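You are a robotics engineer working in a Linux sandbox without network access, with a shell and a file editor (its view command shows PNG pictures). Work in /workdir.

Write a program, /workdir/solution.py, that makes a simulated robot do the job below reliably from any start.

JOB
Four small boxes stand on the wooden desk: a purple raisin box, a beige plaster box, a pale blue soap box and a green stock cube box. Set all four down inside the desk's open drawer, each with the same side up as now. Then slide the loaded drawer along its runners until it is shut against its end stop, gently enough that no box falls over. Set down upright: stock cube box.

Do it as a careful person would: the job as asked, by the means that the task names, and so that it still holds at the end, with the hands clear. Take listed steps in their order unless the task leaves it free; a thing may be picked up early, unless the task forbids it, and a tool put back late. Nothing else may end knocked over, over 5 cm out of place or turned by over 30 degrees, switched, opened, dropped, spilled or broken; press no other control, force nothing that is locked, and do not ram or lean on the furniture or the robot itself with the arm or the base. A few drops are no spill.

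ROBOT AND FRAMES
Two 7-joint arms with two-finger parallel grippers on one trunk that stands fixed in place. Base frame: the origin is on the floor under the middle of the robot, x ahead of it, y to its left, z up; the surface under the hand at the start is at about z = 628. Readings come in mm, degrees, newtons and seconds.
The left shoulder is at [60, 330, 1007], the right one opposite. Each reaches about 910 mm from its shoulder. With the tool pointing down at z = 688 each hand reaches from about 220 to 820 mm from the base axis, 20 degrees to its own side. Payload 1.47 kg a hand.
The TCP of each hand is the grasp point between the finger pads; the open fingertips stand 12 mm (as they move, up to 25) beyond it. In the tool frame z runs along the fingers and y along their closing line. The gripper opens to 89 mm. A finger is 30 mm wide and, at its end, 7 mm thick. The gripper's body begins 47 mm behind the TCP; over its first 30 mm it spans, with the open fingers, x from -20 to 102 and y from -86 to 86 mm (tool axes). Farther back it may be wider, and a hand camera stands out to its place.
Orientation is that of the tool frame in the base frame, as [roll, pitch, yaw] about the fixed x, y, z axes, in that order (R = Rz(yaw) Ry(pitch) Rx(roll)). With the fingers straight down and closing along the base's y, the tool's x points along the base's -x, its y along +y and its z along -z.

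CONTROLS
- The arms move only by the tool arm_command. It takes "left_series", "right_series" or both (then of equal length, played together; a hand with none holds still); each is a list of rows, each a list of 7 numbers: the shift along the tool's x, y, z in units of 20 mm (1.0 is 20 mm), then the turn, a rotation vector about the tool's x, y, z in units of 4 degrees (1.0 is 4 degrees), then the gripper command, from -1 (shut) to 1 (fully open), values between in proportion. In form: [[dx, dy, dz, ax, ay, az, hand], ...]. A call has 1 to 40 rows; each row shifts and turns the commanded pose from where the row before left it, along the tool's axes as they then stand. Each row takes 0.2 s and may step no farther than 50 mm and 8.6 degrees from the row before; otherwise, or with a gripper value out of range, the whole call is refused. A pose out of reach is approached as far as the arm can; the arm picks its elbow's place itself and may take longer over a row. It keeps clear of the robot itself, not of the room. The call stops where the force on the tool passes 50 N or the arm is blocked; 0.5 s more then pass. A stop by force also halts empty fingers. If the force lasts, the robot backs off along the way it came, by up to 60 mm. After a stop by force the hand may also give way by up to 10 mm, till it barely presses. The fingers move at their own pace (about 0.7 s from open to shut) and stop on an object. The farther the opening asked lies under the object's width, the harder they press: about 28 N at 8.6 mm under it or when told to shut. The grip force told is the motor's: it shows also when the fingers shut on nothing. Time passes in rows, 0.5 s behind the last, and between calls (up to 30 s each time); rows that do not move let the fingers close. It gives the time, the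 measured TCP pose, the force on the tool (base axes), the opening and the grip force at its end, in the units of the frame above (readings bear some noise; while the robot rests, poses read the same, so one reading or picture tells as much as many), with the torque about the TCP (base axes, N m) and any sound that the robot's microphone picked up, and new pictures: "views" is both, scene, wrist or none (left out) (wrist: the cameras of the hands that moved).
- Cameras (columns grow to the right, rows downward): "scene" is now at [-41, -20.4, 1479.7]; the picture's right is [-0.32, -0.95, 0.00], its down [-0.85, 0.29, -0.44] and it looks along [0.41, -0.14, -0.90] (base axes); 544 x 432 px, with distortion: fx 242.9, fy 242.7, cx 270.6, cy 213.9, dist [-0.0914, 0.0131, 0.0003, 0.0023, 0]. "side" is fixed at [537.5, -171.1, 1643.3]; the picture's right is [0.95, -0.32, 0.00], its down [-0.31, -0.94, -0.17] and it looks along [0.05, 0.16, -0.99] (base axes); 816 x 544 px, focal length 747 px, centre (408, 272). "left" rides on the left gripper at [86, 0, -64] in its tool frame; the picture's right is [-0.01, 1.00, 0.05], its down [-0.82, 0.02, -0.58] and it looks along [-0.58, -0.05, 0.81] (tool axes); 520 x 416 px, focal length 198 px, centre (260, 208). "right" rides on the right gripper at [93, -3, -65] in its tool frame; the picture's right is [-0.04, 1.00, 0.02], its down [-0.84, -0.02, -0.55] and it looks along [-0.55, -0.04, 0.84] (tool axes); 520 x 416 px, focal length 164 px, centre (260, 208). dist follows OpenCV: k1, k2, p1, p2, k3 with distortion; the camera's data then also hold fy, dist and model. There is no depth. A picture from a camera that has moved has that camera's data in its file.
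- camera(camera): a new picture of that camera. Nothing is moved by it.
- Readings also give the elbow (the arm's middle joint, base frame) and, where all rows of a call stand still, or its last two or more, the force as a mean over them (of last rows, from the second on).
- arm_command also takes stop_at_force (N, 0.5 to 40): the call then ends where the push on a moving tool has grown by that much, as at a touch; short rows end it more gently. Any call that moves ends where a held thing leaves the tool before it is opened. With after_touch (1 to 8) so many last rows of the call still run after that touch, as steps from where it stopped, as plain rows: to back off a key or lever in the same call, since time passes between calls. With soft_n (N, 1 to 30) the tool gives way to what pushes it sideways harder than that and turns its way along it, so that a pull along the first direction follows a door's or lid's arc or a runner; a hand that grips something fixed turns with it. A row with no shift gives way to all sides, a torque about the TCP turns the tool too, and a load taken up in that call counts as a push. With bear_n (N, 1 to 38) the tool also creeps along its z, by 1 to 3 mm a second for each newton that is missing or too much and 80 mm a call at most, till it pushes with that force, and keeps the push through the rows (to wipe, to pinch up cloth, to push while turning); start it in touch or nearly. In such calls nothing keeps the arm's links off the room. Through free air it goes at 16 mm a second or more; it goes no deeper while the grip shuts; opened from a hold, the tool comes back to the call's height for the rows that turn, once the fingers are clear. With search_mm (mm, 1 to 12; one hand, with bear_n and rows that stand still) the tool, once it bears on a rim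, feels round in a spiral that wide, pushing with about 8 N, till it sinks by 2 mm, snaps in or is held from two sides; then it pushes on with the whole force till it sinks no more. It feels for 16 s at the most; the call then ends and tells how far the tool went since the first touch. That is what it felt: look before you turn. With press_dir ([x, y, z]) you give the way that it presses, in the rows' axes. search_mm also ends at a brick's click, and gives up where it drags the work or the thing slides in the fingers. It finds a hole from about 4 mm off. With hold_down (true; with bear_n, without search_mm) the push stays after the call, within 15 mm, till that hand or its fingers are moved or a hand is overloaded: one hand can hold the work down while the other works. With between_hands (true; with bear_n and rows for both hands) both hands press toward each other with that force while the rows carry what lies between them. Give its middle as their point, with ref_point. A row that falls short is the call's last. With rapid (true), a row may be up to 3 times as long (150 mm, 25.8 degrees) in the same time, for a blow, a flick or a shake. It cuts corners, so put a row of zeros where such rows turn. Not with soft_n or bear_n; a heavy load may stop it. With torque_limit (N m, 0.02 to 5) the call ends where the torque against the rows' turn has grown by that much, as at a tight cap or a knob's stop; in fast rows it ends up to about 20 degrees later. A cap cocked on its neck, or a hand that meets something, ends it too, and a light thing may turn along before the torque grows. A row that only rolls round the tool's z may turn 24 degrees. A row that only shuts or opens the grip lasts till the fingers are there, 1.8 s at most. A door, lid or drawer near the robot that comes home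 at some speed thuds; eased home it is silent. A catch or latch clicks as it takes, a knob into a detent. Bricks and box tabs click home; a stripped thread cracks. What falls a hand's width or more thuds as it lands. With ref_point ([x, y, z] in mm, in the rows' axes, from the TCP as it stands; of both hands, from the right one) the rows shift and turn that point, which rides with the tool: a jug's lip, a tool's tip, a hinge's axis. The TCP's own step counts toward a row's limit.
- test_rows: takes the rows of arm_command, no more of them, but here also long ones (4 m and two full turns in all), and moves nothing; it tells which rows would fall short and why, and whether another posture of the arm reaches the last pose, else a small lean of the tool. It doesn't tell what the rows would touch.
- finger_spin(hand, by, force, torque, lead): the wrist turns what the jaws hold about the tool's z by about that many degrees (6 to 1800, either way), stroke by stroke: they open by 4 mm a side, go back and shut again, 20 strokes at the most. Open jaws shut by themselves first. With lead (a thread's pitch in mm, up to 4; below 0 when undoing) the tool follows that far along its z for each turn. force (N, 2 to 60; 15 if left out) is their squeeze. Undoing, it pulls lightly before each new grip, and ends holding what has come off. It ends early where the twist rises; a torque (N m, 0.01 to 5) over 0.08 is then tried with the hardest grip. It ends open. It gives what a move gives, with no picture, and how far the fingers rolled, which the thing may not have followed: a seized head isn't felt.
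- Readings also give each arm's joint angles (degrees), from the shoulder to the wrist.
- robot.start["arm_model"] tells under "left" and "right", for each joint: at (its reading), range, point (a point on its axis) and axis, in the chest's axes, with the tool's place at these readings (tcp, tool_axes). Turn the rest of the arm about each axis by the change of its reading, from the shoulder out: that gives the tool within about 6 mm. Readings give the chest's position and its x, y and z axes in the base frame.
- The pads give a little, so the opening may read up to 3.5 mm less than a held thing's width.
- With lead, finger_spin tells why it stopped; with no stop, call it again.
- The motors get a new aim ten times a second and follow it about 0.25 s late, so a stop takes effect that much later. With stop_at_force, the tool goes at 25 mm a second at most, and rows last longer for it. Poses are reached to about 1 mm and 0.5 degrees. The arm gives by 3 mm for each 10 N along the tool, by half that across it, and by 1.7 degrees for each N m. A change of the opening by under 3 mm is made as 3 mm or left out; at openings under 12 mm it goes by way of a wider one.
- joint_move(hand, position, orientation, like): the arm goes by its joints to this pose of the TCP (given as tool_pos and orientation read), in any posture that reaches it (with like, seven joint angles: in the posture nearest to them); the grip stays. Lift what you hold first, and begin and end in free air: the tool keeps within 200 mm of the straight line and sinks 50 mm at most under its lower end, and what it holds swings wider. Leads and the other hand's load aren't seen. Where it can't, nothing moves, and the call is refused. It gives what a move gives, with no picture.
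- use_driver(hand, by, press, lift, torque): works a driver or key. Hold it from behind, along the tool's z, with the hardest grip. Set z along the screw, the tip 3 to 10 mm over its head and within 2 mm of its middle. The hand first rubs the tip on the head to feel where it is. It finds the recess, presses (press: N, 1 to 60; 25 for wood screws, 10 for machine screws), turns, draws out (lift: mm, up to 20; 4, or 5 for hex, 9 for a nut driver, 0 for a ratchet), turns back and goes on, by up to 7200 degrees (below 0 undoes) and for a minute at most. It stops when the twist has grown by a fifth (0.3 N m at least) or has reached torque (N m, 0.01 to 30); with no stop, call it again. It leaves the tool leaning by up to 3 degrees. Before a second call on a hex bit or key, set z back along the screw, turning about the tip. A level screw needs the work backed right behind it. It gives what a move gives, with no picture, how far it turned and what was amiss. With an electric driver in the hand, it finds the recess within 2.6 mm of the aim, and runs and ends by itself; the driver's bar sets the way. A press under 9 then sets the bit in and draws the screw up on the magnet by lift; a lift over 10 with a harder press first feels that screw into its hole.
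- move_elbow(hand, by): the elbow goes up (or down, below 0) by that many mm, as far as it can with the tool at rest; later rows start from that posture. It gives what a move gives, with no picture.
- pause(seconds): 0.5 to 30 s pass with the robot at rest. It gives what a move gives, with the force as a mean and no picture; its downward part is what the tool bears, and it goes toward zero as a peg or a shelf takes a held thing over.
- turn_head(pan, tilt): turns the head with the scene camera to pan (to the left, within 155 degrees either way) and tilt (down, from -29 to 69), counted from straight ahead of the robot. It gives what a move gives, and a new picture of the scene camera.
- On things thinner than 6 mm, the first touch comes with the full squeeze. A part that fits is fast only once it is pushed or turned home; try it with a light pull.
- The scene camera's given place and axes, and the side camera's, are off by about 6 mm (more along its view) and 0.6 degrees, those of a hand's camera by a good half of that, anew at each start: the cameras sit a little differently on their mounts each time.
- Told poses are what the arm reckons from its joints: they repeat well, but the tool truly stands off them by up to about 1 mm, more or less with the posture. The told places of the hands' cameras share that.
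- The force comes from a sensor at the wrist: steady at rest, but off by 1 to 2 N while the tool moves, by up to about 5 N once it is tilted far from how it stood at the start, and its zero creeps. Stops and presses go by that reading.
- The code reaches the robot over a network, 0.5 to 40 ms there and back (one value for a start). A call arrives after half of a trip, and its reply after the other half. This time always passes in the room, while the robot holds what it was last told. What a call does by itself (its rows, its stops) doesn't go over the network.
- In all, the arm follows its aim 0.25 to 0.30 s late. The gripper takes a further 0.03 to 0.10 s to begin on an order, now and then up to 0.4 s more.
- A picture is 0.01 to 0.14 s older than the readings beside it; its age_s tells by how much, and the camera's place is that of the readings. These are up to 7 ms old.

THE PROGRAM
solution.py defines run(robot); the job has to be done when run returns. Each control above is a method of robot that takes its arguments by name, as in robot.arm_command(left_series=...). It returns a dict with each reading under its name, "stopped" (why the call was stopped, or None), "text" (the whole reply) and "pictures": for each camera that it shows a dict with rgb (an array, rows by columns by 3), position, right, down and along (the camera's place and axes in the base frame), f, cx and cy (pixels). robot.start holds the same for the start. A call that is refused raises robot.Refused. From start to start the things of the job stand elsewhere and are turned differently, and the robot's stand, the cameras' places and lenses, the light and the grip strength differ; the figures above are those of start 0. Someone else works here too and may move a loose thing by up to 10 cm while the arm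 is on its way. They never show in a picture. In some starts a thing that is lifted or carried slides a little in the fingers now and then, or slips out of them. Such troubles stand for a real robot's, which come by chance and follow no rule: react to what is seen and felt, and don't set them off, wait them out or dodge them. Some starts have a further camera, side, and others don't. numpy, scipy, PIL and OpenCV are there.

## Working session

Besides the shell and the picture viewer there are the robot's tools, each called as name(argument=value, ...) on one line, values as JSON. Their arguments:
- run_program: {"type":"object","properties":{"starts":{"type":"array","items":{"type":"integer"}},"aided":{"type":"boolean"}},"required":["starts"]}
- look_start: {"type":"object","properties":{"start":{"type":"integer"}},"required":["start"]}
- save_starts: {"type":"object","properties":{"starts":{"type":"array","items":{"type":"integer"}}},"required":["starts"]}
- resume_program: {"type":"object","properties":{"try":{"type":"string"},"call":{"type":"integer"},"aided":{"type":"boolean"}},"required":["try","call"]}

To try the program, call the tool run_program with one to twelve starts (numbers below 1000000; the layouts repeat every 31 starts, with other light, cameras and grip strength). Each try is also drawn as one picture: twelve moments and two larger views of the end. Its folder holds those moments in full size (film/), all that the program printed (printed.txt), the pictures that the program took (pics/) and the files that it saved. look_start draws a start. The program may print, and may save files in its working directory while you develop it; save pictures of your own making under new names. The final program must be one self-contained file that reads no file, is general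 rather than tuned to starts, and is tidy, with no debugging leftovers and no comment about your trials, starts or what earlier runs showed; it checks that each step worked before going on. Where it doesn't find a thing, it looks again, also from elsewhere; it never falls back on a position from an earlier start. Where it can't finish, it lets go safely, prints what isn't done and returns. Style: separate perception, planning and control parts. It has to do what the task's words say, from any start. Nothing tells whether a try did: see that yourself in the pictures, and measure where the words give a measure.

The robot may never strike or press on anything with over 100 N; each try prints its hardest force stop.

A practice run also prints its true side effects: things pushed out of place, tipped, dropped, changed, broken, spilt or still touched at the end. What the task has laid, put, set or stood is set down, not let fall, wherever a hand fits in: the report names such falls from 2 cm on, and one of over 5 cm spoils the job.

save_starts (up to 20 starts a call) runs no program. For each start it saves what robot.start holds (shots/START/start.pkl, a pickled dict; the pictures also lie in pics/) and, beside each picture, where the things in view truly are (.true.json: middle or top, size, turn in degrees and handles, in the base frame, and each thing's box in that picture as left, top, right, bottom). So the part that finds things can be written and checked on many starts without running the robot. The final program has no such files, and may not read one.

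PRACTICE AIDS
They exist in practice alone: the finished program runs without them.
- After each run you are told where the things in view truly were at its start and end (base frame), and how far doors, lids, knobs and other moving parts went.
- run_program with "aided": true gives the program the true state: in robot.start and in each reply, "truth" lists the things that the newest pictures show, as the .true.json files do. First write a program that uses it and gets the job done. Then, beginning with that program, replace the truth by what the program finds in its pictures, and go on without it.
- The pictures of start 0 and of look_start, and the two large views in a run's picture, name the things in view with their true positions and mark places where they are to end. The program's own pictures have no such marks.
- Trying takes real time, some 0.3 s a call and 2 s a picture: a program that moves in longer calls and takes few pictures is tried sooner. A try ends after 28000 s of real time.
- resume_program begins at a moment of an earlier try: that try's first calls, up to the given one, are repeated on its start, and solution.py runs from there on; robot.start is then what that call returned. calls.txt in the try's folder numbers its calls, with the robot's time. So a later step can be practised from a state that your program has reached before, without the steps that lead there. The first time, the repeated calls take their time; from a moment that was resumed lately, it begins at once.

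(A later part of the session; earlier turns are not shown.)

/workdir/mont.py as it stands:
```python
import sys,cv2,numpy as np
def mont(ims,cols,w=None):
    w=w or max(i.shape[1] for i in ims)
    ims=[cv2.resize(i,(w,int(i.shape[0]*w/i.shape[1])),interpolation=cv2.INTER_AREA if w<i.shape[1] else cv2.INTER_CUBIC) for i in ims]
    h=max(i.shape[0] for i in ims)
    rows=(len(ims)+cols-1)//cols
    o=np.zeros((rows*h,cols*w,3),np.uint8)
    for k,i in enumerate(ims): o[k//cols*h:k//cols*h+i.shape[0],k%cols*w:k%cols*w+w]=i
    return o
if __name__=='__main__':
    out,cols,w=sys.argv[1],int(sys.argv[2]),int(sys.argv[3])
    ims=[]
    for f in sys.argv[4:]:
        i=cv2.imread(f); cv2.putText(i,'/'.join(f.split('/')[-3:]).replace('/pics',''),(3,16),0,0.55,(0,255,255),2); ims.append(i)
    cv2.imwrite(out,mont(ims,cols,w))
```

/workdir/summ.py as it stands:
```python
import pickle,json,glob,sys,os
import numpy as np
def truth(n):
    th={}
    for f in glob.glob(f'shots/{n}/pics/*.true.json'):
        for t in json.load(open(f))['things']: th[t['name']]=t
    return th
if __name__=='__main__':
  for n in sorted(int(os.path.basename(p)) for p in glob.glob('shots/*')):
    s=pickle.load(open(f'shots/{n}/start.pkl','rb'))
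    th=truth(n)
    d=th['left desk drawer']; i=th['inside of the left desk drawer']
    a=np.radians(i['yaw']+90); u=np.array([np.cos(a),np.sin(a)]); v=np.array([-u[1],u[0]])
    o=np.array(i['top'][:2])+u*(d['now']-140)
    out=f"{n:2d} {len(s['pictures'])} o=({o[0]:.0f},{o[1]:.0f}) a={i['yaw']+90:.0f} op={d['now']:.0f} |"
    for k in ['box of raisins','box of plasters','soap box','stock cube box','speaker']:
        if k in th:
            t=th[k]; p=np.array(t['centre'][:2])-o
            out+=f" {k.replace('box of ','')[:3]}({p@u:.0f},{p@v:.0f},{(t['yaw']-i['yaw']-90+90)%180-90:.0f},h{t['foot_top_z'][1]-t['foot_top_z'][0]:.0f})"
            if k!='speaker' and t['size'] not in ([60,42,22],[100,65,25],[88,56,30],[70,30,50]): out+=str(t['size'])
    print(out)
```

```bash
cd /workdir && cat src/d_plan.py
```

```text
# ======================================================================================
# Planning
# ======================================================================================

FAR = 60.0          # clearances are not told apart beyond this
TRAVEL_ROOM = 14.0  # the clearance kept on the way from one place to the next
LINK_ROOM = 10.0    # what the arm's links keep on top of the hand's clearance


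@dataclass
class Obstacles:
    blocks: list
    clutter: Clutter = None
    balls: np.ndarray = None

    def plus(self, blocks):
        return replace(self, blocks=self.blocks + list(blocks))

    def clearance(self, centres, radii):
        """The least distance from any obstacle, for each set of balls in a stack."""
        least = np.full(centres.shape[:-2], FAR)
        if not least.size:
            return least
        middles = centres.mean(-2)
        spans = (norm(centres - middles[..., None, :]) + radii).max(-1)
        for solid in self.blocks + ([self.clutter] if self.clutter else []):
            near = solid.distance(middles) - spans < least
            if near.any():
                gaps = (solid.distance(centres[near]) - radii).min(-1)
                least[near] = np.minimum(least[near], gaps)
        if self.balls is not None:
            near = self._from_balls(middles) - spans < least
            if near.any():
                gaps = (self._from_balls(centres[near]) - radii).min(-1)
                least[near] = np.minimum(least[near], gaps)
        return least

    def _from_balls(self, points):
        gaps = cdist(points.reshape(-1, 3), self.balls[:, :3]) - self.balls[:, 3]
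        return gaps.min(1).reshape(points.shape[:-1])


@dataclass
class Reach:
    """A pose that the tool sinks to from straight above, and the posture it comes from."""
    tool: np.ndarray
    above: np.ndarray
    standoff: np.ndarray
    posture: np.ndarray     # at the standoff
    cost: float


@dataclass
class Grasp:
    hand: str
    box: Box
    reach: Reach
    hold: np.ndarray        # the pose of the gripped box in the tool frame
    width: float
    gap: float              # the opening on the way down
    room: float


@dataclass
class Place:
    box: Box
    reach: Reach


@dataclass
class Stroke:
    """A push of the shut fingers on the drawer's face."""
    hand: str
    touch: np.ndarray       # the tool at the face, in the desk frame, with the drawer shut
    until: float            # the opening at which the stroke ends
    posture: np.ndarray     # a little before the face
    cost: float

    LEAD = 25.0

    def tool(self, desk, opening):
        return desk.frame @ shift(-opening) @ self.touch


def squeeze_cost(room, ample):
    return 13 * np.maximum(1 - room / ample, 0) ** 2


def release_gap(width):
    return min(width + 12, FULL_GAP)


def side_grips(box, quarter):
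    """Ways to pinch one pair of a box's sides: tool poses, holds and costs.

    The tool tilts about its closing line. A little lean or skew, which the box follows as the
    fingers shut, adds reach where nothing else does.
    """
    length, width, height = 2 * box.half[[quarter % 2, 1 - quarter % 2, 2]]
    deep = max(4.0, height - 32)
    tilt, lean, skew, along, lowest = grid(
        np.radians([0, 7, 14, 21, 28, 36, 45, 54, -7, -14, -21, -28, -36, -45, -54]),
        np.radians([0, -8, 8]), np.radians([0, -11, 11]),
        np.linspace(-1, 1, 7) * max(length / 2 - 13, 3), (deep, max(deep + 4, height - 12)))
    x, y, back = grid(np.linspace(-16, 16, 9), (-1, 1), np.linspace(0, 38, 11))
    pads = np.c_[x, y * width / 2, fingertip(width - 2) - back]

    def seated(rotations):
        points = apply(rotations, pads)
        rise = lowest - points[..., 2].min(1)
        touching = points[..., 2] + rise[:, None] < height
        middles = apply(rotations, pads * (1, 0, 1))
        centre = (middles * touching[..., None]).sum(1) / touching.sum(1)[:, None]
        place = shift(along - centre[:, 0], -centre[:, 1], rise - height / 2)
        return turn(Z, quarter * np.pi / 2) @ place @ rotations

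    square = turn(Y, tilt) @ DOWN
    tools = box.pose @ seated(turn(Z, skew) @ turn(X, lean) @ square)
    cost = ((tilt / (30 * DEG)) ** 2 + (along / 25) ** 2 + 4.0 * (lean != 0) + 4.0 * (skew != 0)
            + 2.5 * (lowest > deep) + 0.8 * (width > length) + 1.0 * (height > 1.3 * length))
    spread = 32 * np.abs(np.tan(skew)) + height * np.abs(np.tan(lean))
    return tools, inverse(seated(square)), cost, width, width + spread


def righting(box, hold):
    """The turn that brings a held box's wanted side up or a quarter nearer, or None.

    The fingers can only roll the box about their closing line.
    """
    if box.right_way_up:
        return np.eye(4)
    closing, pointing = hold[1, :3], hold[2, :3]
    if abs(closing @ box.up) > 0.5:
        return None
    rolls = [np.round(turn(np.round(closing), s * np.pi / 2)) for s in (-1, 1)]
    roll = min(rolls, key=lambda r: r[2, :3] @ pointing)
    helps = roll[2, :3] @ box.up > box.up[2] + 0.5
    return roll if helps and roll[2, :3] @ pointing < -0.55 else None


class Planner:
    """Chooses postures, paths, grasps, places and pushes for what a Scene knows."""

    def __init__(self, arms, scene):
        self.arms, self.scene = arms, scene
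        self.idle = {}      # the posture of each arm while the other one works
        self.random = np.random.default_rng(0)
        trunk = shift(*(arms["left"].shoulder + arms["right"].shoulder) / 2)
        self.trunk = [Block.spanning(trunk, (-200, 118), (-460, 460), (-320, -262)),
                      Block.spanning(trunk, (-150, 30), (-90, 90), (-1000, -300)),
                      Block.spanning(trunk, (-200, -70), (-60, 60), (-300, 560))]
        self.mounts = [Block.spanning(shift(*arm.shoulder), (-70, 70), (-70, 70), (-270, 70))
                       for arm in arms.values()]

    # ---- Clearance ----

    def obstacles(self, hand, boxes):
        """All that is in a hand's way, but for the surfaces that the boxes stand on."""
        desk, clutter = self.scene.desk, self.scene.clutter
        blocks = self.trunk + desk.fittings() + desk.keep_out() + list(boxes)
        if clutter is None:
            blocks += [desk.block((0, 700), (-900, 30), (0, 230)),
                       desk.block((-380, 700), (-300, 350), (-200, 110))]
        balls = self.arms[other(hand)].coarse_balls(self.idle[other(hand)]) + (0, 0, 0, 15)
        return Obstacles(blocks, clutter, balls)

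    def everything(self, hand, without=None):
        boxes = [box for name, box in self.scene.boxes.items() if name != without]
        return self.obstacles(hand, boxes).plus(self.scene.desk.supports())

    def link_room(self, hand, q, obstacles):
        return obstacles.clearance(*self.arms[hand].link_balls(q)) - LINK_ROOM

    def room(self, hand, q, balls, obstacles):
        tools = self.arms[hand].tool(q)
        return np.minimum(obstacles.plus(self.mounts).clearance(*carried(tools, balls)),
                          self.link_room(hand, q, obstacles))

    # ---- Paths ----

    def path(self, hand, start, goal, balls, obstacles):
        """Postures that lead from start to goal by straight moves of the joints, or None."""
        for scatter in (0, 60, 200):
            nodes = np.vstack([start, goal, self._waypoints(hand, start, goal, scatter)])
            room = self.room(hand, nodes, balls, obstacles)
            keep = (room > TRAVEL_ROOM) | (np.arange(len(nodes)) < 2)
            route = self._search(hand, nodes[keep], room[keep], balls, obstacles)
            if route is not None:
                return route
        return None

    def _waypoints(self, hand, start, goal, scatter):
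        arm = self.arms[hand]
        ends = np.array([start, goal, np.r_[start[:6], goal[6]], np.r_[goal[:6], start[6]],
                         (start + goal) / 2])
        which, rise = grid(range(len(ends)), (0, 35, 80, 140, 220))
        raised, reached = arm.solve(shift(z=rise) @ arm.tool(ends)[which], ends[which])
        raised = raised[reached & ((rise > 0) | (which > 1))]
        around = np.vstack([ends, raised])
        around = around[self.random.integers(len(around), size=scatter)]
        around += self.random.normal(size=around.shape) * np.radians([25, 18, 12, 18, 15, 20, 40])
        return np.vstack([raised, np.clip(around, arm.low, arm.high)])

    def _search(self, hand, nodes, room, balls, obstacles):
        """The shortest way from node 0 to node 1; a leg is checked only when a way needs it."""
        levers = np.array([600, 600, 400, 450, 280, 280, 120])
        lengths = cdist(nodes * levers, nodes * levers)
        costs, checked = lengths + 60, set()
        for _ in range(250):
            total, before = dijkstra(costs, indices=1, return_predecessors=True)
            if not np.isfinite(total[0]):
                return None
            route = [0]
            while route[-1] != 1:
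                route.append(before[route[-1]])
            for a, b in zip(route, route[1:]):
                if (a, b) in checked:
                    continue
                leg = np.linspace(nodes[a], nodes[b], int(lengths[a, b] / 12) + 3)
                gone = np.linspace(0, lengths[a, b], len(leg))
                needed = np.minimum(room[a] + 0.05 * gone, room[b] + 0.05 * gone[::-1]) - 1.5
                needed = np.minimum(needed, TRAVEL_ROOM)
                if (self.room(hand, leg, balls, obstacles) < needed).any():
                    costs[a, b] = costs[b, a] = 0
                    break
                checked.add((a, b))
            else:
                return [q for a, b in zip(route, route[1:])
                        for q in self._split(hand, nodes[a], nodes[b])]
        return None

    def _split(self, hand, a, b):
        """Cuts a leg until the tool stays near the straight line on each piece."""
        way = self.arms[hand].tool(np.linspace(a, b, 9))[:, :3, 3]
        if norm(way - np.linspace(way[0], way[-1], 9)).max() < 35:
            return [b]
        return self._split(hand, a, (a + b) / 2) + self._split(hand, (a + b) / 2, b)

    def rest_postures(self, hand, now):
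        """Folded postures out of the other arm's way, the best first."""
        arm = self.arms[hand]
        outward = np.sign(arm.shoulder[1])
        q = np.tile(np.radians([0.0, -42, 0, 135, 0, 87, 0]), (6, 1))
        q[:, 0] = arm.sense * outward * np.radians([35, 20, 5, -10, -25, -40])
        q[:, 6] = np.clip(now[6], -90 * DEG, 90 * DEG)
        return q[self.room(hand, q, arm.hand_balls(FULL_GAP), self.everything(hand)) > 35]

    # ---- Looking ----

    def viewpoints(self, hand, now, view, eye, targets):
        """Postures that show the targets to a hand's camera from near the eye, the best first.

        `view` is any picture of that camera with the fingers open.
        """
        arm = self.arms[hand]
        inward = (arm.shoulder - eye) * (1, 1, 0)
        back, spin, pitch = grid(np.arange(0, 281, 40.0), np.arange(0, 360, 20) * DEG,
                                 np.radians([8, 20, 32]))
        eyes = eye + back[:, None] * inward / norm(inward)
        along = targets.mean(0) - eyes
        along /= norm(along)[:, None]
        right = np.cross(np.c_[np.cos(spin), np.sin(spin), 0 * spin], along)
        right /= norm(right)[:, None]
        cameras = shift(*eyes.T)
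        cameras[:, :3, :3] = np.stack([right, np.cross(along, right), along], -1)
        cameras = cameras @ turn(X, -pitch)
        shown = view.shows(apply(view.pose @ inverse(cameras), targets)).mean(1)
        tools = cameras @ inverse(arm.lens)
        q, reached = arm.solve(tools)
        cost = (12 * (1 - shown) + back / 50 + 2 * (1 + tools[:, 2, 2]) + arm.strain(q)
                + 0.25 * np.abs(q - now).max(1))
        q, cost = q[reached], cost[reached]
        clear = self.room(hand, q, arm.hand_balls(FULL_GAP), self.everything(hand)) > 22
        return q[clear][np.argsort(cost[clear])]

    # ---- Picking and placing ----

    def reaches(self, hand, tools, rise, costs, balls, obstacles):
        """A Reach for each tool pose that the arm can sink to by `rise`, under its index."""
        arm = self.arms[hand]
        solid = obstacles.plus(self.scene.desk.supports())
        q, reached = arm.solve(tools)
        index = np.flatnonzero(reached)
        index = index[self.link_room(hand, q[index], solid) > 0]
        if not len(index):
            return {}
        q, tools = q[index], tools[index]
        above = shift(z=rise) @ tools
        standoff = self._standoffs(above, balls, solid)
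        ways = [shift(z=rise * share) @ tools for share in (0.33, 0.67)] + [above, standoff]
        postures, through = arm.follow(q, ways)
        through &= self.room(hand, postures[-1], balls, solid) > 5
        strain = np.maximum(arm.strain(q), arm.strain(postures[-1]))
        return {i: Reach(tools[k], above[k], standoff[k], postures[-1, k], costs[i] + strain[k])
                for k, i in enumerate(index) if through[k]}

    @staticmethod
    def _standoffs(poses, balls, obstacles):
        """The poses, each moved a little aside if it is too near something to travel from."""
        tight = obstacles.clearance(*carried(poses, balls)) < TRAVEL_ROOM
        bearing = np.arange(8) * np.pi / 4
        aside = shift(20 * np.cos(bearing), 20 * np.sin(bearing), 5) @ poses[tight][:, None]
        best = obstacles.clearance(*carried(aside, balls)).argmax(1)
        poses = poses.copy()
        poses[tight] = aside[np.arange(len(best)), best]
        return poses

    def grasps(self, hand, box, neighbours):
        """The ways in which a hand can pick up a box, the best first."""
        arm, desk = self.arms[hand], self.scene.desk
        obstacles = self.obstacles(hand, neighbours)
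        floors = Obstacles(desk.supports())
        rise = 2 * box.half[2] + 40
        if desk.holds(box):
            obstacles, rise = obstacles.plus([desk.top()]), max(rise, 95)
        found = []
        for quarter in range(4):
            tools, holds, cost, width, span = side_grips(box, quarter)
            wrists = tools[:, :3, 3] - 247 * tools[:, :3, 2]
            usable = (span < FULL_GAP - 9) & (norm(wrists - arm.shoulder) < 725)
            if not box.right_way_up:
                usable &= [righting(box, hold) is not None for hold in holds]
            usable[usable] = floors.clearance(*carried(tools[usable], arm.housing)) > 6
            order = np.flatnonzero(usable)[np.argsort(cost[usable], kind="stable")]
            for part in np.split(order, range(180, len(order), 180)):
                if not len(part) or (found and cost[part[0]] > found[0].reach.cost + 1):
                    break
                gaps, room = self._openings(arm, tools[part], width, span[part], obstacles)
                part, gaps, room = part[room > 1], gaps[room > 1], room[room > 1]
                if not len(part):
                    continue
                reaches = self.reaches(hand, tools[part], rise, cost[part] + squeeze_cost(room, 9),
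                                       arm.hand_balls(FULL_GAP), obstacles.plus([box]))
                found += [Grasp(hand, box, reach, holds[part[k]], width, gaps[k], room[k])
                          for k, reach in reaches.items()]
                found.sort(key=lambda grasp: grasp.reach.cost)
        return found

    @staticmethod
    def _openings(arm, tools, width, span, obstacles):
        """For each tool pose, the opening with most room on both sides of the fingers."""
        gaps = np.unique(np.minimum(width + np.array([5, 8, 12, 17, 24, 32]), FULL_GAP))
        outside = [obstacles.clearance(*carried(tools, np.vstack([pad_balls(g), linkage_balls(g)])))
                   for g in gaps]
        room = np.minimum(outside, (gaps[:, None] - span) / 2)
        housing = obstacles.clearance(*carried(tools, arm.housing)) - 2
        return gaps[room.argmax(0)], np.minimum(room.max(0), housing)

    def places(self, grasp, stored, count=700):
        """Places on the drawer's floor for a gripped box, beside the stored ones."""
        arm, desk, box = self.arms[grasp.hand], self.scene.desk, grasp.box
        roll = righting(box, grasp.hold)
        roll = np.eye(4) if roll is None else roll
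        half, up = np.abs(roll[:3, :3]) @ box.half, roll[:3, :3] @ box.up
        yaw = self.random.integers(24, size=count) * 15 * DEG
        yaw[::2] = self.random.integers(4, size=len(yaw[::2])) * 90 * DEG
        extent = np.abs(turn(Z, yaw)[:, :2, :3]) @ half + 9
        low, high = np.array(desk.inside).T
        spare = high - low - 2 * extent
        spot = low + extent + self.random.random((count, 2)) * spare
        poses = desk.frame @ level_pose(*spot.T, desk.floor + half[2], yaw)
        tools = poses @ roll @ inverse(grasp.hold)
        hand = arm.hand_balls(release_gap(grasp.width))
        balls = np.vstack([hand, self.load_balls(grasp)])
        obstacles = self.obstacles(grasp.hand, stored).plus([desk.top()])
        room = obstacles.clearance(*carried(tools, balls))
        gripping = arm.hand_balls(grasp.width - 2)
        off_floor = Obstacles(desk.supports()[1:]).clearance(*carried(tools, gripping))
        good = np.flatnonzero((spare.min(1) > 0) & (room > 4) & (off_floor > 0.5))
        if not len(good):
            return []
        cost = squeeze_cost(room, 18) / 2 + 0.3 * np.abs(np.sin(2 * yaw))
        reaches = self.reaches(grasp.hand, tools[good], 95, cost[good], balls, obstacles)
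        for reach in reaches.values():
            reach.cost += 0.25 * np.abs(reach.posture - grasp.reach.posture).max()
        return [Place(Box(poses[good[k]], half, box.name, up), reach)
                for k, reach in reaches.items()]

    @staticmethod
    def load_balls(grasp):
        return np.column_stack(carried(grasp.hold, outline_balls(grasp.box.half)))

    def pick_order(self, waiting, stored, hands, last_hand):
        """Grasps for as many of the waiting boxes as can be had, with their possible places.

        The easiest box goes first, which makes room for the fingers at its neighbours.
        """
        waiting, order, options = list(waiting), [], {}
        while waiting:
            for box in waiting:
                if box.name not in options:
                    near = [b for b in waiting + stored if b is not box]
                    options[box.name] = [g for hand in hands for g in self.grasps(hand, box, near)]
            ranked = sorted((g for box in waiting for g in options[box.name]),
                            key=lambda g: g.reach.cost + 1.0 * (g.hand != last_hand))
            choice = self._first_with_places(ranked, stored)
            if choice is None:
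                break
            order.append(choice)
            taken, last_hand = choice[0].box, choice[0].hand
            waiting = [box for box in waiting if box is not taken]
            options = {box.name: options[box.name] for box in waiting
                       if taken.distance(box.pose[:3, 3]) > 170}
        return order

    def _first_with_places(self, grasps, stored):
        """The first grasp that leaves a good choice of places, else the one that leaves most."""
        tried, best = [], None
        for grasp in grasps:
            if any(g.box is grasp.box and g.hand == grasp.hand
                   and np.abs(g.hold[:3, :3] - grasp.hold[:3, :3]).max() < 0.1
                   and norm(g.hold[:3, 3] - grasp.hold[:3, 3]) < 15 for g in tried):
                continue
            tried.append(grasp)
            places = self.places(grasp, stored)
            if places and (best is None or len(places) > 2 * len(best[1])):
                best = grasp, places
            if len(places) >= 30 or len(tried) >= (8 if best else 30):
                break
        return best

    def arrange(self, order):
        """Places for the first box of an order, best for the boxes that follow first."""
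        beam = [(0.0, [])]
        for grasp, places in order:
            hand = self.arms[grasp.hand].hand_balls(release_gap(grasp.width))
            centres, radii = carried(np.array([place.reach.tool for place in places]),
                                     np.vstack([hand, self.load_balls(grasp)]))
            low = centres[0, :, 2] - radii < self.scene.desk.frame[2, 3]
            own, rooms, grown = np.array([place.reach.cost for place in places]), {}, []
            spots = np.array([place.box.middle for place in places])
            for total, chosen in beam:
                room = np.full(len(places), FAR)
                for place in chosen:
                    if id(place) not in rooms:
                        rooms[id(place)] = Obstacles([place.box]).clearance(centres[:, low], radii[low])
                    room = np.minimum(room, rooms[id(place)])
                cost = total + own + squeeze_cost(room, 18) / 2
                free = [i for i in np.argsort(cost) if room[i] > 5]
                grown += [(cost[i], chosen + [places[i]])
                          for i in spread_out(spots, free, 5 if chosen else 24)]
            if not grown:
                break
            beam = sorted(grown, key=lambda entry: entry[0])[:120]
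        firsts = {id(chosen[0]): chosen[0] for _, chosen in beam if chosen}
        return list(firsts.values())

    # ---- Pushing the drawer ----

    def strokes(self, hand, now, until):
        """Ways to push the drawer from where it stands to an opening, the best first."""
        arm, desk = self.arms[hand], self.scene.desk
        tilt, bearing, spin, across, depth = grid(
            np.radians([12, 28, 42, 52]), np.radians([-50, -25, 0, 25, 50]),
            np.arange(0, 360, 30) * DEG, (-170, -110, -55, 55, 110, 170), (35, 62))
        touch = turn(Z, bearing) @ turn(Y, -tilt) @ turn(Z, spin) @ DOWN
        pads, radii = carried(touch, pad_balls(0))
        foremost = pads[np.arange(len(pads)), pads[..., 0].argmax(1)]
        target = np.c_[np.full(len(pads), desk.RECESS - radii[0]), across, desk.front_top - depth]
        touch = shift(*(target - foremost).T) @ touch

        ended = replace(desk, opening=until)
        behind_pads = np.vstack([linkage_balls(0), arm.housing])
        balls = arm.hand_balls(0)
        at_end = desk.frame @ shift(-until) @ touch
        start = desk.frame @ shift(-desk.opening - Stroke.LEAD) @ touch
        obstacles = self.everything(hand)
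        room = np.minimum.reduce([
            Obstacles([ended.top(), ended.knob()]).clearance(*carried(at_end, balls)),
            Obstacles([ended.front()]).clearance(*carried(at_end, behind_pads)) + 8,
            obstacles.plus(self.mounts).clearance(*carried(start, balls))])
        good = np.flatnonzero(room > 10)
        if not len(good):
            return []
        q, reached = arm.solve(start[good])
        good, q = good[reached], q[reached]
        if not len(good):
            return []
        ways = [desk.frame @ shift(-opening) @ touch[good]
                for opening in np.linspace(desk.opening, until - 20, 9)]
        postures, through = arm.follow(q, ways)
        postures = np.concatenate([q[None], postures])
        through &= self.link_room(hand, postures, obstacles).min(0) > 10
        cost = (arm.strain(postures).max(0) + squeeze_cost(room[good], 20) / 2
                + np.abs(across[good]) / 100 + np.abs(bearing[good]) + np.abs(np.sin(spin[good]))
                + 0.2 * np.abs(q - now).max(1))
        return [Stroke(hand, touch[good[k]], until, q[k], cost[k])
                for k in np.argsort(cost) if through[k]]
```

```bash
cd /workdir && cat src/e_control.py aided_job.py dev.py truthlib.py
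```

```text
# ======================================================================================
# Control
# ======================================================================================

class Trouble(Exception):
    """A step did not go as planned."""


class Body:
    """The robot's readings and motions, in poses, postures and views."""

    MOST_ROWS = 38

    def __init__(self, robot):
        self.robot, self.reading = robot, dict(robot.start)
        chest = make_pose(self.reading["chest position"], np.array(self.reading["chest axes"]).T)
        self.arms, self.asked_gap = {}, {}
        self.mounts = {"scene": Mount(4, 0.4), "left": Mount(2, 0.22), "right": Mount(2, 0.22)}
        for hand in HANDS:
            lens = inverse(self.tool(hand)) @ camera_pose(robot.start["pictures"][hand])
            self.arms[hand] = Arm(robot.start["arm_model"][hand], chest, lens)
            self.asked_gap[hand] = self.gap(hand)

    def _call(self, control, **arguments):
        """Runs a control and gives the reason why it was stopped, if any."""
        try:
            reply = getattr(self.robot, control)(**arguments)
        except self.robot.Refused as refusal:
            raise Trouble(f"{control} was refused: {refusal}") from refusal
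        self.reading.update(reply)
        return reply["stopped"]

    def tool(self, hand):
        rotation = Rotation.from_euler("xyz", self.reading[f"{hand}_orientation"], degrees=True)
        return make_pose(self.reading[f"{hand}_tool_pos"], rotation.as_matrix())

    def posture(self, hand):
        return np.radians(self.reading[f"{hand}_joint angles"])

    def gap(self, hand):
        return self.reading[f"{hand}_finger_gap"]

    def force(self, hand):
        return np.array(self.reading[f"{hand}_force"])

    def holds(self, hand):
        """Whether something keeps the fingers from the opening that they were asked for."""
        return (self.gap(hand) > self.asked_gap[hand] + 2.5
                and self.reading[f"{hand}_grip_force"] > 6)

    def view(self, camera, picture):
        balls = []
        for hand, arm in self.arms.items():
            balls += [np.column_stack(arm.link_balls(self.posture(hand))),
                      np.column_stack(carried(self.tool(hand), arm.hand_balls(self.gap(hand)))),
                      [(*(arm.shoulder - drop * Z), 60) for drop in (70, 140, 210)]]
        wide_open = camera in HANDS and self.gap(camera) > FULL_GAP - 1
        fingertips = Fingertips(self.tool(camera), self.gap(camera)) if wide_open else None
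        return View(picture, self.mounts[camera], np.vstack(balls), fingertips)

    def look(self, camera):
        """A picture taken once the robot has come to rest."""
        self.rest()
        self._call("camera", camera=camera)
        return self.view(camera, self.reading["pictures"][camera])

    def look_around(self, pan_degrees, tilt_degrees):
        self._call("turn_head", pan=pan_degrees, tilt=tilt_degrees)
        return self.look("scene")

    def rest(self):
        self._call("pause", seconds=0.5)

    def swing(self, hand, q):
        """Goes to a posture by the joints."""
        tool = self.arms[hand].tool(q)
        angles = Rotation.from_matrix(tool[:3, :3]).as_euler("xyz", degrees=True)
        return self._call("joint_move", hand=hand, position=tool[:3, 3].tolist(),
                          orientation=angles.tolist(), like=np.degrees(q).tolist())

    def slide(self, hand, goal, speed=100.0, **limits):
        """Goes straight to a pose, at `speed` mm a second."""
        start = self.tool(hand)
        way = inverse(start) @ goal
        length = max(norm(way[:3, 3]), 200 * norm(rotation_vector(way[:3, :3])))
        poses = between(start, goal, int(length / (0.2 * speed)) + 1)
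        steps = inverse(np.concatenate([start[None], poses[:-1]])) @ poses
        rows = np.c_[steps[:, :3, 3] / 20, rotation_vector(steps[:, :3, :3]) / (4 * DEG)]
        for part in np.array_split(rows, len(rows) // self.MOST_ROWS + 1):
            stopped = self._play(hand, part, **limits)
            if stopped:
                return stopped
        return None

    def set_gap(self, hand, gap):
        self.asked_gap[hand] = float(np.clip(gap, 0, FULL_GAP))
        return self._play(hand, np.zeros((2, 6)))

    def _play(self, hand, rows, **limits):
        grip = min(2 * self.asked_gap[hand] / FULL_GAP - 1, 1.0)
        series = [row + [grip] for row in rows.tolist()]
        return self._call("arm_command", **{f"{hand}_series": series}, **limits)

import pickle,time
exec(open('/workdir/truthlib.py').read())
class TScene:
    def __init__(self): self.th={}; self.clutter=None; self.boxes={}
    def take(self,truth):
        for t in (truth['things'] if isinstance(truth,dict) else truth): self.th[t['name']]=t
        if 'left desk drawer' in self.th:
            if not hasattr(self,'desk'): self.desk=true_desk(self.th)
            self.desk.opening=self.th['left desk drawer']['now']
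        self.boxes={k:true_box(self.th,k) for k in TN if TN[k] in self.th}
def run(robot):
    B=Body(robot); sc=TScene(); sc.take(robot.start['truth']); P=Planner(B.arms,sc); log=[]
    for c,p in robot.start['pictures'].items(): log.append(('start',c,p,{k:v for k,v in B.reading.items() if k!='pictures'},dict(sc.th)))
    v0={h:B.view(h,robot.start['pictures'][h]) for h in HANDS}
    LF=open('say.txt','w')
    def say(*a): print(f"[{B.reading['t']:.0f}]",*a,file=LF,flush=True)
    def look(h,tag):
        v=B.look(h); sc.take(B.reading['truth'])
        log.append((tag,h,B.reading['pictures'][h],{k:v for k,v in B.reading.items() if k!='pictures'},dict(sc.th)))
    def go(h,q,balls=None,without=None):
        P.idle={k:B.posture(k) for k in HANDS}
        b=B.arms[h].hand_balls(B.gap(h))
        if balls is not None: b=np.vstack([b,balls])
        if P.room(h,B.posture(h)[None],b,P.everything(h,without))[0]<-5: say('stuck',h); return False
        path=P.path(h,B.posture(h),q,b,P.everything(h,without))
        if path is None: say('no path'); return False
        for w in path:
            t0=B.reading['t']; q0=B.posture(h)
            s=B.swing(h,w)
            e=np.degrees(np.abs(B.posture(h)-w).max())
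            if s or e>2: say('swing',s,round(e,1),np.degrees(w).round(),round(B.reading['t']-t0,1),np.degrees(np.abs(w-q0).max()).round())
            if s: raise Trouble(s)
        return True
    def park(h):
        P.idle={k:B.posture(k) for k in HANDS}
        for q in P.rest_postures(h,B.posture(h)):
            if np.abs(q-B.posture(h)).max()<.05 or go(h,q): return True
    def view(h,eye,xs,ys,z,tag):
        P.idle={k:B.posture(k) for k in HANDS}
        tg=sc.desk.to_base(np.array(grid(np.linspace(*xs,6),np.linspace(*ys,6),[z])).T)
        for q in P.viewpoints(h,B.posture(h),v0[h],sc.desk.to_base(eye),tg)[:3]:
            if go(h,q): look(h,tag); return
    try:
        c=sc.desk.to_base([60,100,0]); h=min(HANDS,key=lambda k:norm(B.arms[k].shoulder-c))
        if P.room(h,B.posture(h)[None],B.arms[h].hand_balls(89),Obstacles(sc.desk.keep_out()))[0]<0: h=other(h)
        hands=[h]+([other(h)] if park(other(h)) else [])
        view(h,(50,150,340),(-200,330),(-100,300),0,'sv')
        view(h,(-120,30,300),(-300,50),(-230,230),-40,'sv')
        view(h,(270,170,300),(0,350),(-100,290),0,'sv')
        sc.clutter=true_clutter(sc.th,sc.desk)
        for it in range(8):
            stored=[b for b in sc.boxes.values() if sc.desk.holds(b)]; waiting=[b for b in sc.boxes.values() if not sc.desk.holds(b)]
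            if not waiting: break
            P.idle={k:B.posture(k) for k in HANDS}
            r=P.rest_postures(h,B.posture(h))
            if len(r): P.idle[h]=r[0]
            order=P.pick_order(waiting,stored,hands,h)
            if not order: say('no grasp'); break
            g=order[0][0]; places=P.arrange(order); nm=g.box.name
            say('plan',nm,g.hand,'cost %.1f tilt %.0f room %.1f gap %.0f'%(g.reach.cost,np.degrees(np.arccos(-g.reach.tool[2,2].clip(-1,1))),g.room,g.gap))
            if g.hand!=h: park(h); h=g.hand
            try:
                if not go(h,g.reach.posture): break
                look(h,'hover '+nm)
                if norm(sc.boxes[nm].pose[:3,3]-g.box.pose[:3,3])>3: say('MOVED',sc.boxes[nm].pose[:3,3]-g.box.pose[:3,3]); continue
                B.asked_gap[h]=g.gap; s=B.slide(h,g.reach.above); B.rest()
                s=B.slide(h,g.reach.tool,25,stop_at_force=6); say('down',s,(B.tool(h)-g.reach.tool)[:3,3].round(1),B.force(h))
                B.set_gap(h,g.width-9); say('grip',B.gap(h),g.width,B.reading[h+'_grip_force'],B.force(h),(B.tool(h)-g.reach.tool)[:3,3].round(1))
                s=B.slide(h,g.reach.above,60) or B.slide(h,g.reach.standoff,60); say('lift',s,B.gap(h),B.force(h))
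                look(h,'held '+nm); say(sc.th[TN[nm]])
                if not B.holds(h): raise Trouble('lost')
                for p in places[:3]:
                    if go(h,p.reach.posture,P.load_balls(g),nm): break
                else: say('cannot carry'); break
                look(h,'held2 '+nm); say(sc.th[TN[nm]],(B.tool(h)@g.hold)[:3,3].round(1))
                B.slide(h,p.reach.above)
                s=B.slide(h,shift(z=10)@p.reach.tool,25,stop_at_force=5) or B.slide(h,shift(z=-6)@p.reach.tool,7,stop_at_force=3)
                say('set',s,(B.tool(h)-p.reach.tool)[:3,3].round(1),B.force(h))
                B.set_gap(h,release_gap(g.width))
                s=B.slide(h,p.reach.above,70) or B.slide(h,p.reach.standoff); B.set_gap(h,FULL_GAP)
                look(h,'placed '+nm); say('placed',s,(sc.boxes[nm].pose-p.box.pose)[:3,3].round(1),sc.th[TN[nm]]['tilt'])
            except Trouble as e:
                say('TROUBLE',e); B.set_gap(h,FULL_GAP); look(h,'trouble'); view(h,(50,150,340),(-200,330),(-100,300),0,'sv2'); say(sc.th[TN[nm]])
        view(h,(-120,30,260),(-300,50),(-230,230),-40,'check')
        for it in range(3):
            P.idle={k:B.posture(k) for k in HANDS}
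            r=P.rest_postures(h,B.posture(h))
            if len(r): P.idle[h]=r[0]
            for until in (0,90):
                ss=sorted([s for k in hands for s in P.strokes(k,B.posture(k),until)],key=lambda s:s.cost+(s.hand!=h))
                if ss: break
            s=ss[0]; say('stroke',s.hand,until,round(s.cost,1),s.touch[:3,2].round(2),s.touch[:3,3].round())
            if s.hand!=h: park(h); h=s.hand
            B.set_gap(h,0)
            if not go(h,s.posture): break
            st=B.slide(h,s.tool(sc.desk,sc.desk.opening-5),20); say(st,B.force(h))
            st=B.slide(h,s.tool(sc.desk,max(until,20)),40); say(st,B.force(h),sc.desk.local(B.tool(h)[:3,3])-s.touch[:3,3])
            if until==0:
                for k in range(20):
                    st=B._play(h,np.tile(np.r_[B.tool(h)[:3,:3].T@sc.desk.frame[:3,0]/20,0,0,0],(2,1))); f=B.force(h)@sc.desk.frame[:3,:3]
                    say('end',st,f.round(1),(sc.desk.local(B.tool(h)[:3,3])-s.touch[:3,3]).round(1),'heard' in B.reading['text'])
                    if f[0]<-28 or st: break
            sc.desk.opening=until
            B.slide(h,s.tool(sc.desk,until+40),40)
            view(h,(-220,30,160),(-120,50),(-230,230),-40,'shut'); say('opening',sc.desk.opening)
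            if sc.desk.opening<1: break
    finally:
        pickle.dump(log,open('log.pkl','wb'))
import pickle,time,glob,json,sys,os
for f in sorted(glob.glob('/workdir/src/[a-f]_*.py')): exec(compile(open(f).read(),f,'exec'))
from summ import truth
np.set_printoptions(precision=1,suppress=True,linewidth=200)
exec(open('/workdir/truthlib.py').read())
def start(n): return pickle.load(open(f'/workdir/shots/{n}/start.pkl','rb'))
from types import SimpleNamespace as NS
from mont import mont
LOGS={int(p.split('start')[1].split('/')[0]):p for p in sorted(glob.glob('/workdir/runs/00[4-9]_*/log.pkl'))}
def body(n): return Body(NS(start=start(n)))
def start_views(n,side=False):
    B=body(n); return B,[B.view(c,p) for c,p in B.robot.start['pictures'].items() if side or c!='side']
def load(n,tags=None):
    L=pickle.load(open(LOGS[n] if n in LOGS else n,'rb'))
    st=dict(L[0][3]); st['pictures']={l[1]:l[2] for l in L if l[0]=='start'}
    B=Body(NS(start=st)); out=[]
    for tag,c,p,r,th in L:
        if c=='side' or tags and tag.split()[0] not in tags: continue
        B.reading.update(r); v=B.view(c,p); v.tag=tag; v.camera=c; v.th=th; out.append(v)
    return B,out
def bgr(v): return np.ascontiguousarray(np.clip(v.rgb[...,::-1],0,255).astype(np.uint8))
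def derr(d,t):
    m=inverse(t.frame)@d.frame; return np.r_[m[:3,3],np.degrees(np.arctan2(m[1,0],m[0,0])),d.opening-t.opening]

def draw(v,traces,things=(),k=2):
    im=cv2.resize(np.clip(v.rgb[...,::-1],0,255).astype(np.uint8),None,fx=k,fy=k,interpolation=cv2.INTER_CUBIC)
    f=lambda p:tuple(int(x) for x in np.round((p+.5)*k-.5))
    for t in traces:
        if t.view is not v: continue
        m=v.project(edge_points(t.thing)[t.index])
        for p,q,a,su in zip(m,t.pixels,t.agrees(),t.sureness):
            if not a and su>.3: cv2.line(im,f(p),f(q),(255,0,255))
            cv2.circle(im,f(p),1,(0,255,0) if a else (0,0,255),-1)
    for b in things:
        c=v.project(b.at(CORNERS))
        for i,j in EDGES: cv2.line(im,f(c[i]),f(c[j]),(255,255,0),1,cv2.LINE_AA)
    return im
def berr(b,t):
    return np.r_[b.middle-t.middle,(np.degrees(heading(b.pose)-heading(t.pose))+90)%180-90,2*(b.half-t.half)]
CC={'veneer':(0,110,200),'lining':(0,200,230),'dark':(50,50,50),'purple':(255,0,200),'maroon':(0,0,255),'blue':(255,100,0),'green':(0,255,0),'paper':(255,255,120)}
def classes(v):
    im=sum(v.shares[k][...,None]*np.array(c) for k,c in CC.items())+(1-v.share(CC))[...,None]*255
    return (im*(.4+.6*cv2.resize(np.float32(v.unmasked),tuple(v.size)))[...,None]).astype(np.uint8)
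TN={"raisin box":'box of raisins',"plaster box":'box of plasters',"soap box":'soap box',"stock cube box":'stock cube box'}
def true_desk(th):
    d=th['left desk drawer']; i=th['inside of the left desk drawer']
    h=np.array(d['handles'][0]); v=np.array(i['top'])-h
    a=.5*(np.radians(i['yaw']+90)+np.arctan2(v[1],v[0])); u=np.array([np.cos(a),np.sin(a),0])
    o=np.array(i['top'])+u*(d['now']-200)+[0,0,108]
    return Desk(level_pose(*o,a),d['now'])
def true_box(th,name):
    t=th[TN[name]]
    return Box(level_pose(*t['centre'],t['yaw']*DEG),np.array(t['size'])/2,name)
def true_speaker(th,desk):
    if 'speaker' in th:
        t=th['speaker']; h=t['foot_top_z'][1]-t['foot_top_z'][0]
        return Block(level_pose(*t['centre'],t['yaw']*DEG),np.array([55,65,95.] if h>150 else [55,95,65.]))
    return Block(desk.frame@level_pose(145,-88,95,-82*DEG),np.array([55,65,95.]))
def true_clutter(th,desk):
    sp=true_speaker(th,desk); fr=desk.frame@shift(0,-200,0)
    x,y=np.meshgrid(np.arange(0,500,2.),np.arange(0,480,2.),indexing='ij')
    return Clutter(fr,2.,sp.distance(apply(fr,np.stack([x,y,0*x+60],-1).reshape(-1,3))).reshape(x.shape))
```

```bash
cd /workdir && cat t11.py t8.py tplan.py mont.py; ls; ls runs; cat runs/005_start14/say.txt | cut -c1-220 | head -70
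```

```text
from dev import *
M=[]
for n in (map(int,sys.argv[1:]) if sys.argv[1:] else LOGS):
    B,vs=load(n,['start','sv']); th=vs[-1].th; t=true_desk(th); S=Scene(); t0=time.time()
    S.locate_desk(vs[:3]); t1=time.time()
    S.survey(vs[3:])
    print(n,derr(S.desk,t),'%.2f %d'%support(S.traces,S.desk),f'{t1-t0:.1f}s {time.time()-t1:.1f}s',*[f"| {k[:3]} {norm(berr(b,true_box(th,k))[:3]):.1f} s{support(S.traces,b)[0]:.2f}" for k,b in S.boxes.items()])
from dev import *
import dev; dev.EXTRA=9
for n in (map(int,sys.argv[1:]) if sys.argv[1:] else range(40)):
    B,vs=start_views(n); t=true_desk(truth(n)); S=Scene(); S.locate_desk(vs)
    ok=[r for r in S.rated if np.abs(derr(r[2],t)).max()<40]; no=[r for r in S.rated if r not in ok]
    print(n,derr(S.desk,t).round(),*["%.2f=%.2f %.2f %d %d |"%(max(g)[0],*max(g)[3:]) if g else 'none |' for g in (ok,no)])
from dev import *
from types import SimpleNamespace as NS
def mk(n):
    st=start(n); th=truth(n)
    chest=make_pose(st['chest position'],np.array(st['chest axes']).T); arms={}
    for h in HANDS:
        T=make_pose(st[h+'_tool_pos'],Rotation.from_euler('xyz',st[h+'_orientation'],degrees=True).as_matrix()); p=st['pictures'][h]
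        arms[h]=Arm(st['arm_model'][h],chest,inverse(T)@make_pose(p['position'],np.c_[p['right'],p['down'],p['along']]))
    desk=true_desk(th)
    sc=NS(desk=desk,boxes={k:true_box(th,k) for k in TN},clutter=true_clutter(th,desk))
    P=Planner(arms,sc); P.idle={h:arms[h].rest for h in HANDS}
    return P,sc,arms
if __name__=='__main__':
  for n in (map(int,sys.argv[1:]) if sys.argv[1:] else range(31)):
    P,sc,arms=mk(n); t0=time.time(); hands=[]
    for h in HANDS:
        for q in P.rest_postures(h,P.idle[h]):
            if P.room(h,P.idle[h][None],arms[h].hand_balls(89),P.everything(h))[0]>0 and P.path(h,P.idle[h],q,arms[h].hand_balls(89),P.everything(h)): P.idle[h]=q; hands.append(h); break
    t1=time.time()
    order=P.pick_order(sc.boxes.values(),[],hands,None); t2=time.time()
    pl=P.arrange(order); t3=time.time()
    o=f"{n:2d} {''.join(h[0] for h in hands)} t={t1-t0:.1f},{t2-t1:.1f},{t3-t2:.1f} "
    for g,p in order: o+=f"| {g.box.name[:3]} {g.hand[0]} c{g.reach.cost:.1f} t{np.degrees(np.arccos(-g.reach.tool[2,2].clip(-1,1))):.0f} r{g.room:.0f} n{len(p)} "
    for h in hands:
        s=P.strokes(h,P.idle[h],0); o+=f" {h[0]}{len(s)}"+(f"/{s[0].cost:.1f}" if s else '')
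    print(o,'MISSING' if len(order)<4 else '',f'{time.time()-t3:.1f}')
import sys,cv2,numpy as np
def mont(ims,cols,w=None):
    w=w or max(i.shape[1] for i in ims)
    ims=[cv2.resize(i,(w,int(i.shape[0]*w/i.shape[1])),interpolation=cv2.INTER_AREA if w<i.shape[1] else cv2.INTER_CUBIC) for i in ims]
    h=max(i.shape[0] for i in ims)
    rows=(len(ims)+cols-1)//cols
    o=np.zeros((rows*h,cols*w,3),np.uint8)
    for k,i in enumerate(ims): o[k//cols*h:k//cols*h+i.shape[0],k%cols*w:k%cols*w+w]=i
    return o
if __name__=='__main__':
    out,cols,w=sys.argv[1],int(sys.argv[2]),int(sys.argv[3])
    ims=[]
    for f in sys.argv[4:]:
        i=cv2.imread(f); cv2.putText(i,'/'.join(f.split('/')[-3:]).replace('/pics',''),(3,16),0,0.55,(0,255,255),2); ims.append(i)
    cv2.imwrite(out,mont(ims,cols,w))
aided_job.py
dev.py
meas.py
meas2.py
mont.py
pics
reach.py
runs
shots
solution.py
src
start0
summ.py
t1.py
t10.py
t11.py
t12.py
t13.py
t14.py
t2.py
t3.py
t4.py
t5.py
t6.py
t7.py
t8.py
t9.py
tplan.py
truthlib.py
v
vox.pkl
003_start0
004_start0
004_start11
004_start21
005_start12
005_start13
005_start14
005_start17
005_start19
005_start24
005_start25
005_start3
005_start8
005_start9
[5] swing None 2.3 [  68.  -21.  -49.  117.  -18.   65. -124.] 1.3 24.0
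[18] plan raisin box left cost 0.0 tilt 0 room 16.0 gap 74
[30] down stopped in row 13 (left hand): the force on the tool changed by as much as was asked; the commanded pose now lies on the row's line, as far along as the tool got [ 0.1  0.1 11.4] [-0.3  0.2  0.9]
[31] grip 34.5 42.0 1.3 [-1.   0.8  6.7] [ 1.4  0.3 16.5]
[34] lift None 33.5 [-0.2  0.3  0.3]
[34] {'name': 'box of raisins', 'centre': [698.0, 211.0, 751.0], 'size': [60.0, 42.0, 22.0], 'yaw': 26.0, 'tilt': 0, 'foot_top_z': [740.0, 762.0]}
[34] TROUBLE lost
[41] {'name': 'box of raisins', 'centre': [698.0, 211.0, 751.0], 'size': [60.0, 42.0, 22.0], 'yaw': 26.0, 'tilt': 0, 'foot_top_z': [740.0, 762.0]}
[41] plan raisin box left cost 0.0 tilt 0 room 16.0 gap 74
[53] down None [ 0.1  0.  -0.4] [-0.3  0.   0.1]
[54] grip 41.2 42.0 27.1 [-0.1 -0.1  0. ] [ 0.3  0.2 -0.3]
[57] lift None 41.2 [-0.3  0.4 -0.5]
[58] {'name': 'box of raisins', 'centre': [698.0, 212.0, 813.0], 'size': [60.0, 42.0, 22.0], 'yaw': 26.0, 'tilt': 1, 'foot_top_z': [802.0, 824.0]}
[62] {'name': 'box of raisins', 'centre': [609.0, 14.0, 738.0], 'size': [60.0, 42.0, 22.0], 'yaw': -138.0, 'tilt': 0, 'foot_top_z': [727.0, 749.0]} [608.8  13.2 738.1]
[70] set stopped in row 11 (left hand): the force on the tool changed by as much as was asked; the commanded pose now lies on the row's line, as far along as the tool got [ 0.6 -0.2 -0.2] [-0.6  0.4  0.4]
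[76] placed None [1.1 1.  0. ] 0
[76] plan stock cube box left cost 0.2 tilt 14 room 16.0 gap 62
[89] down None [-0.2  0.   0.5] [-0.3 -0.1 -0.2]
[90] grip 27.9 30.0 21.4 [-0.5  0.1  0.2] [-0.1 -0.2  0.9]
[93] lift None 27.9 [-0.2  0.2 -0.5]
[94] {'name': 'stock cube box', 'centre': [798.0, 168.0, 854.0], 'size': [70.0, 30.0, 50.0], 'yaw': 13.0, 'tilt': 0, 'foot_top_z': [829.0, 879.0]}
[98] {'name': 'stock cube box', 'centre': [650.0, 57.0, 757.0], 'size': [70.0, 30.0, 50.0], 'yaw': 42.0, 'tilt': 0, 'foot_top_z': [731.0, 782.0]} [650.5  56.2 757.8]
[106] set stopped in row 10 (left hand): the force on the tool changed by as much as was asked; the commanded pose now lies on the row's line, as far along as the tool got [ 0.3 -0.2  1.1] [0.  0.1 0.3]
[112] placed None [0.7 0.4 0. ] 0
[112] plan soap box left cost 1.1 tilt 28 room 16.0 gap 88
[123] down None [0.1 0.5 0.2] [-0.1  0.3  0.1]
[124] grip 56.0 56.0 25.0 [-0.1  0.3  0. ] [0.1 0.6 0.2]
[127] lift None 56.0 [-0.3  0.  -1.1]
[128] {'name': 'soap box', 'centre': [814.0, 17.0, 825.0], 'size': [88.0, 56.0, 30.0], 'yaw': -46.0, 'tilt': 0, 'foot_top_z': [810.0, 840.0]}
[133] {'name': 'soap box', 'centre': [710.0, 1.0, 742.0], 'size': [88.0, 56.0, 30.0], 'yaw': 42.0, 'tilt': 0, 'foot_top_z': [727.0, 758.0]} [ 7.095e+02 -4.000e-01  7.425e+02]
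[141] set stopped in row 11 (left hand): the force on the tool changed by as much as was asked; the commanded pose now lies on the row's line, as far along as the tool got [ 0.6 -1.  -0. ] [0.  0.3 0.6]
[148] placed None [ 1.1 -0.4  0. ] 0
[148] plan plaster box left cost 10.3 tilt 45 room 8.8 gap 89
[156] down None [ 0.  -0.2  0.1] [-0.4  0.5  0. ]
[158] grip 66.0 65.0 24.6 [ 0.  -0.1  1.6] [ 0.  -0.4  0.6]
[160] lift None 66.0 [-0.4  0.1  0. ]
[161] {'name': 'box of plasters', 'centre': [909.0, 272.0, 817.0], 'size': [100.0, 65.0, 25.0], 'yaw': -140.0, 'tilt': 1, 'foot_top_z': [804.0, 830.0]}
[164] swing None 2.2 [10. 58. -2. 59. -8. 41. 24.] 1.4 33.0
[169] {'name': 'box of plasters', 'centre': [744.0, -88.0, 739.0], 'size': [100.0, 65.0, 25.0], 'yaw': 141.0, 'tilt': 0, 'foot_top_z': [726.0, 752.0]} [741.4 -88.4 739.4]
[177] set stopped in row 11 (left hand): the force on the tool changed by as much as was asked; the commanded pose now lies on the row's line, as far along as the tool got [ 1.1 -1.   0.2] [-0.3  0.8  0.9]
[183] placed None [ 3.4 -0.4 -0.5] 0
[188] stroke left 0 1.9 [ 0.79  0.   -0.62] [ -6.  58. -65.]
[196] None [-6.9 -3.4  0.8]
[202] None [-5.3 -5.1  0.1] [-19.87132544  -1.31692119  -0.57845564]
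[203] end None [-7.6 -0.1 -1.1] [-17.9  -1.1  -0.5] False
[204] end None [-7.4  0.2 -1. ] [-15.8  -1.2  -0.6] False
[205] end None [-7.6 -0.5 -0.1] [-15.1  -1.2  -0.6] False
[206] end None [-7.2  0.2 -0.5] [-12.1  -1.3  -0.6] False
[207] end None [-7.2 -0.4 -0.7] [-9.4 -1.2 -0.3] False
[208] end None [-7.5 -1.2  0.1] [-8.6 -1.  -0.6] False
[209] end None [-7.1 -0.3 -0.8] [-5.8 -1.4 -0.4] True
[210] end None [-8.9  0.4  0.3] [-5.4 -1.4 -0.4] False
[210] end None [-12.1   2.    0.3] [-5.3 -1.5 -0.4] False
[212] end None [-15.8   6.2   2.2] [-5.4 -1.5 -0.4] False
[212] end None [-18.9   8.3   3.2] [-5.4 -1.5 -0.3] False
[213] end None [-22.1  10.1   4.1] [-5.3 -1.6 -0.3] False
[214] end None [-24.    9.    3.3] [-5.6 -1.9 -0.5] False
[215] end None [-25.6   9.4   3.6] [-5.5 -2.8 -0.9] False
[216] end None [-27.5   9.9   4.1] [-5.5 -3.2 -1.1] False
[217] end None [-30.5  10.5   3.6] [-5.4 -3.8 -1.1] False
[219] stuck left
[219] stuck left
[219] stuck left
[219] opening 0
```

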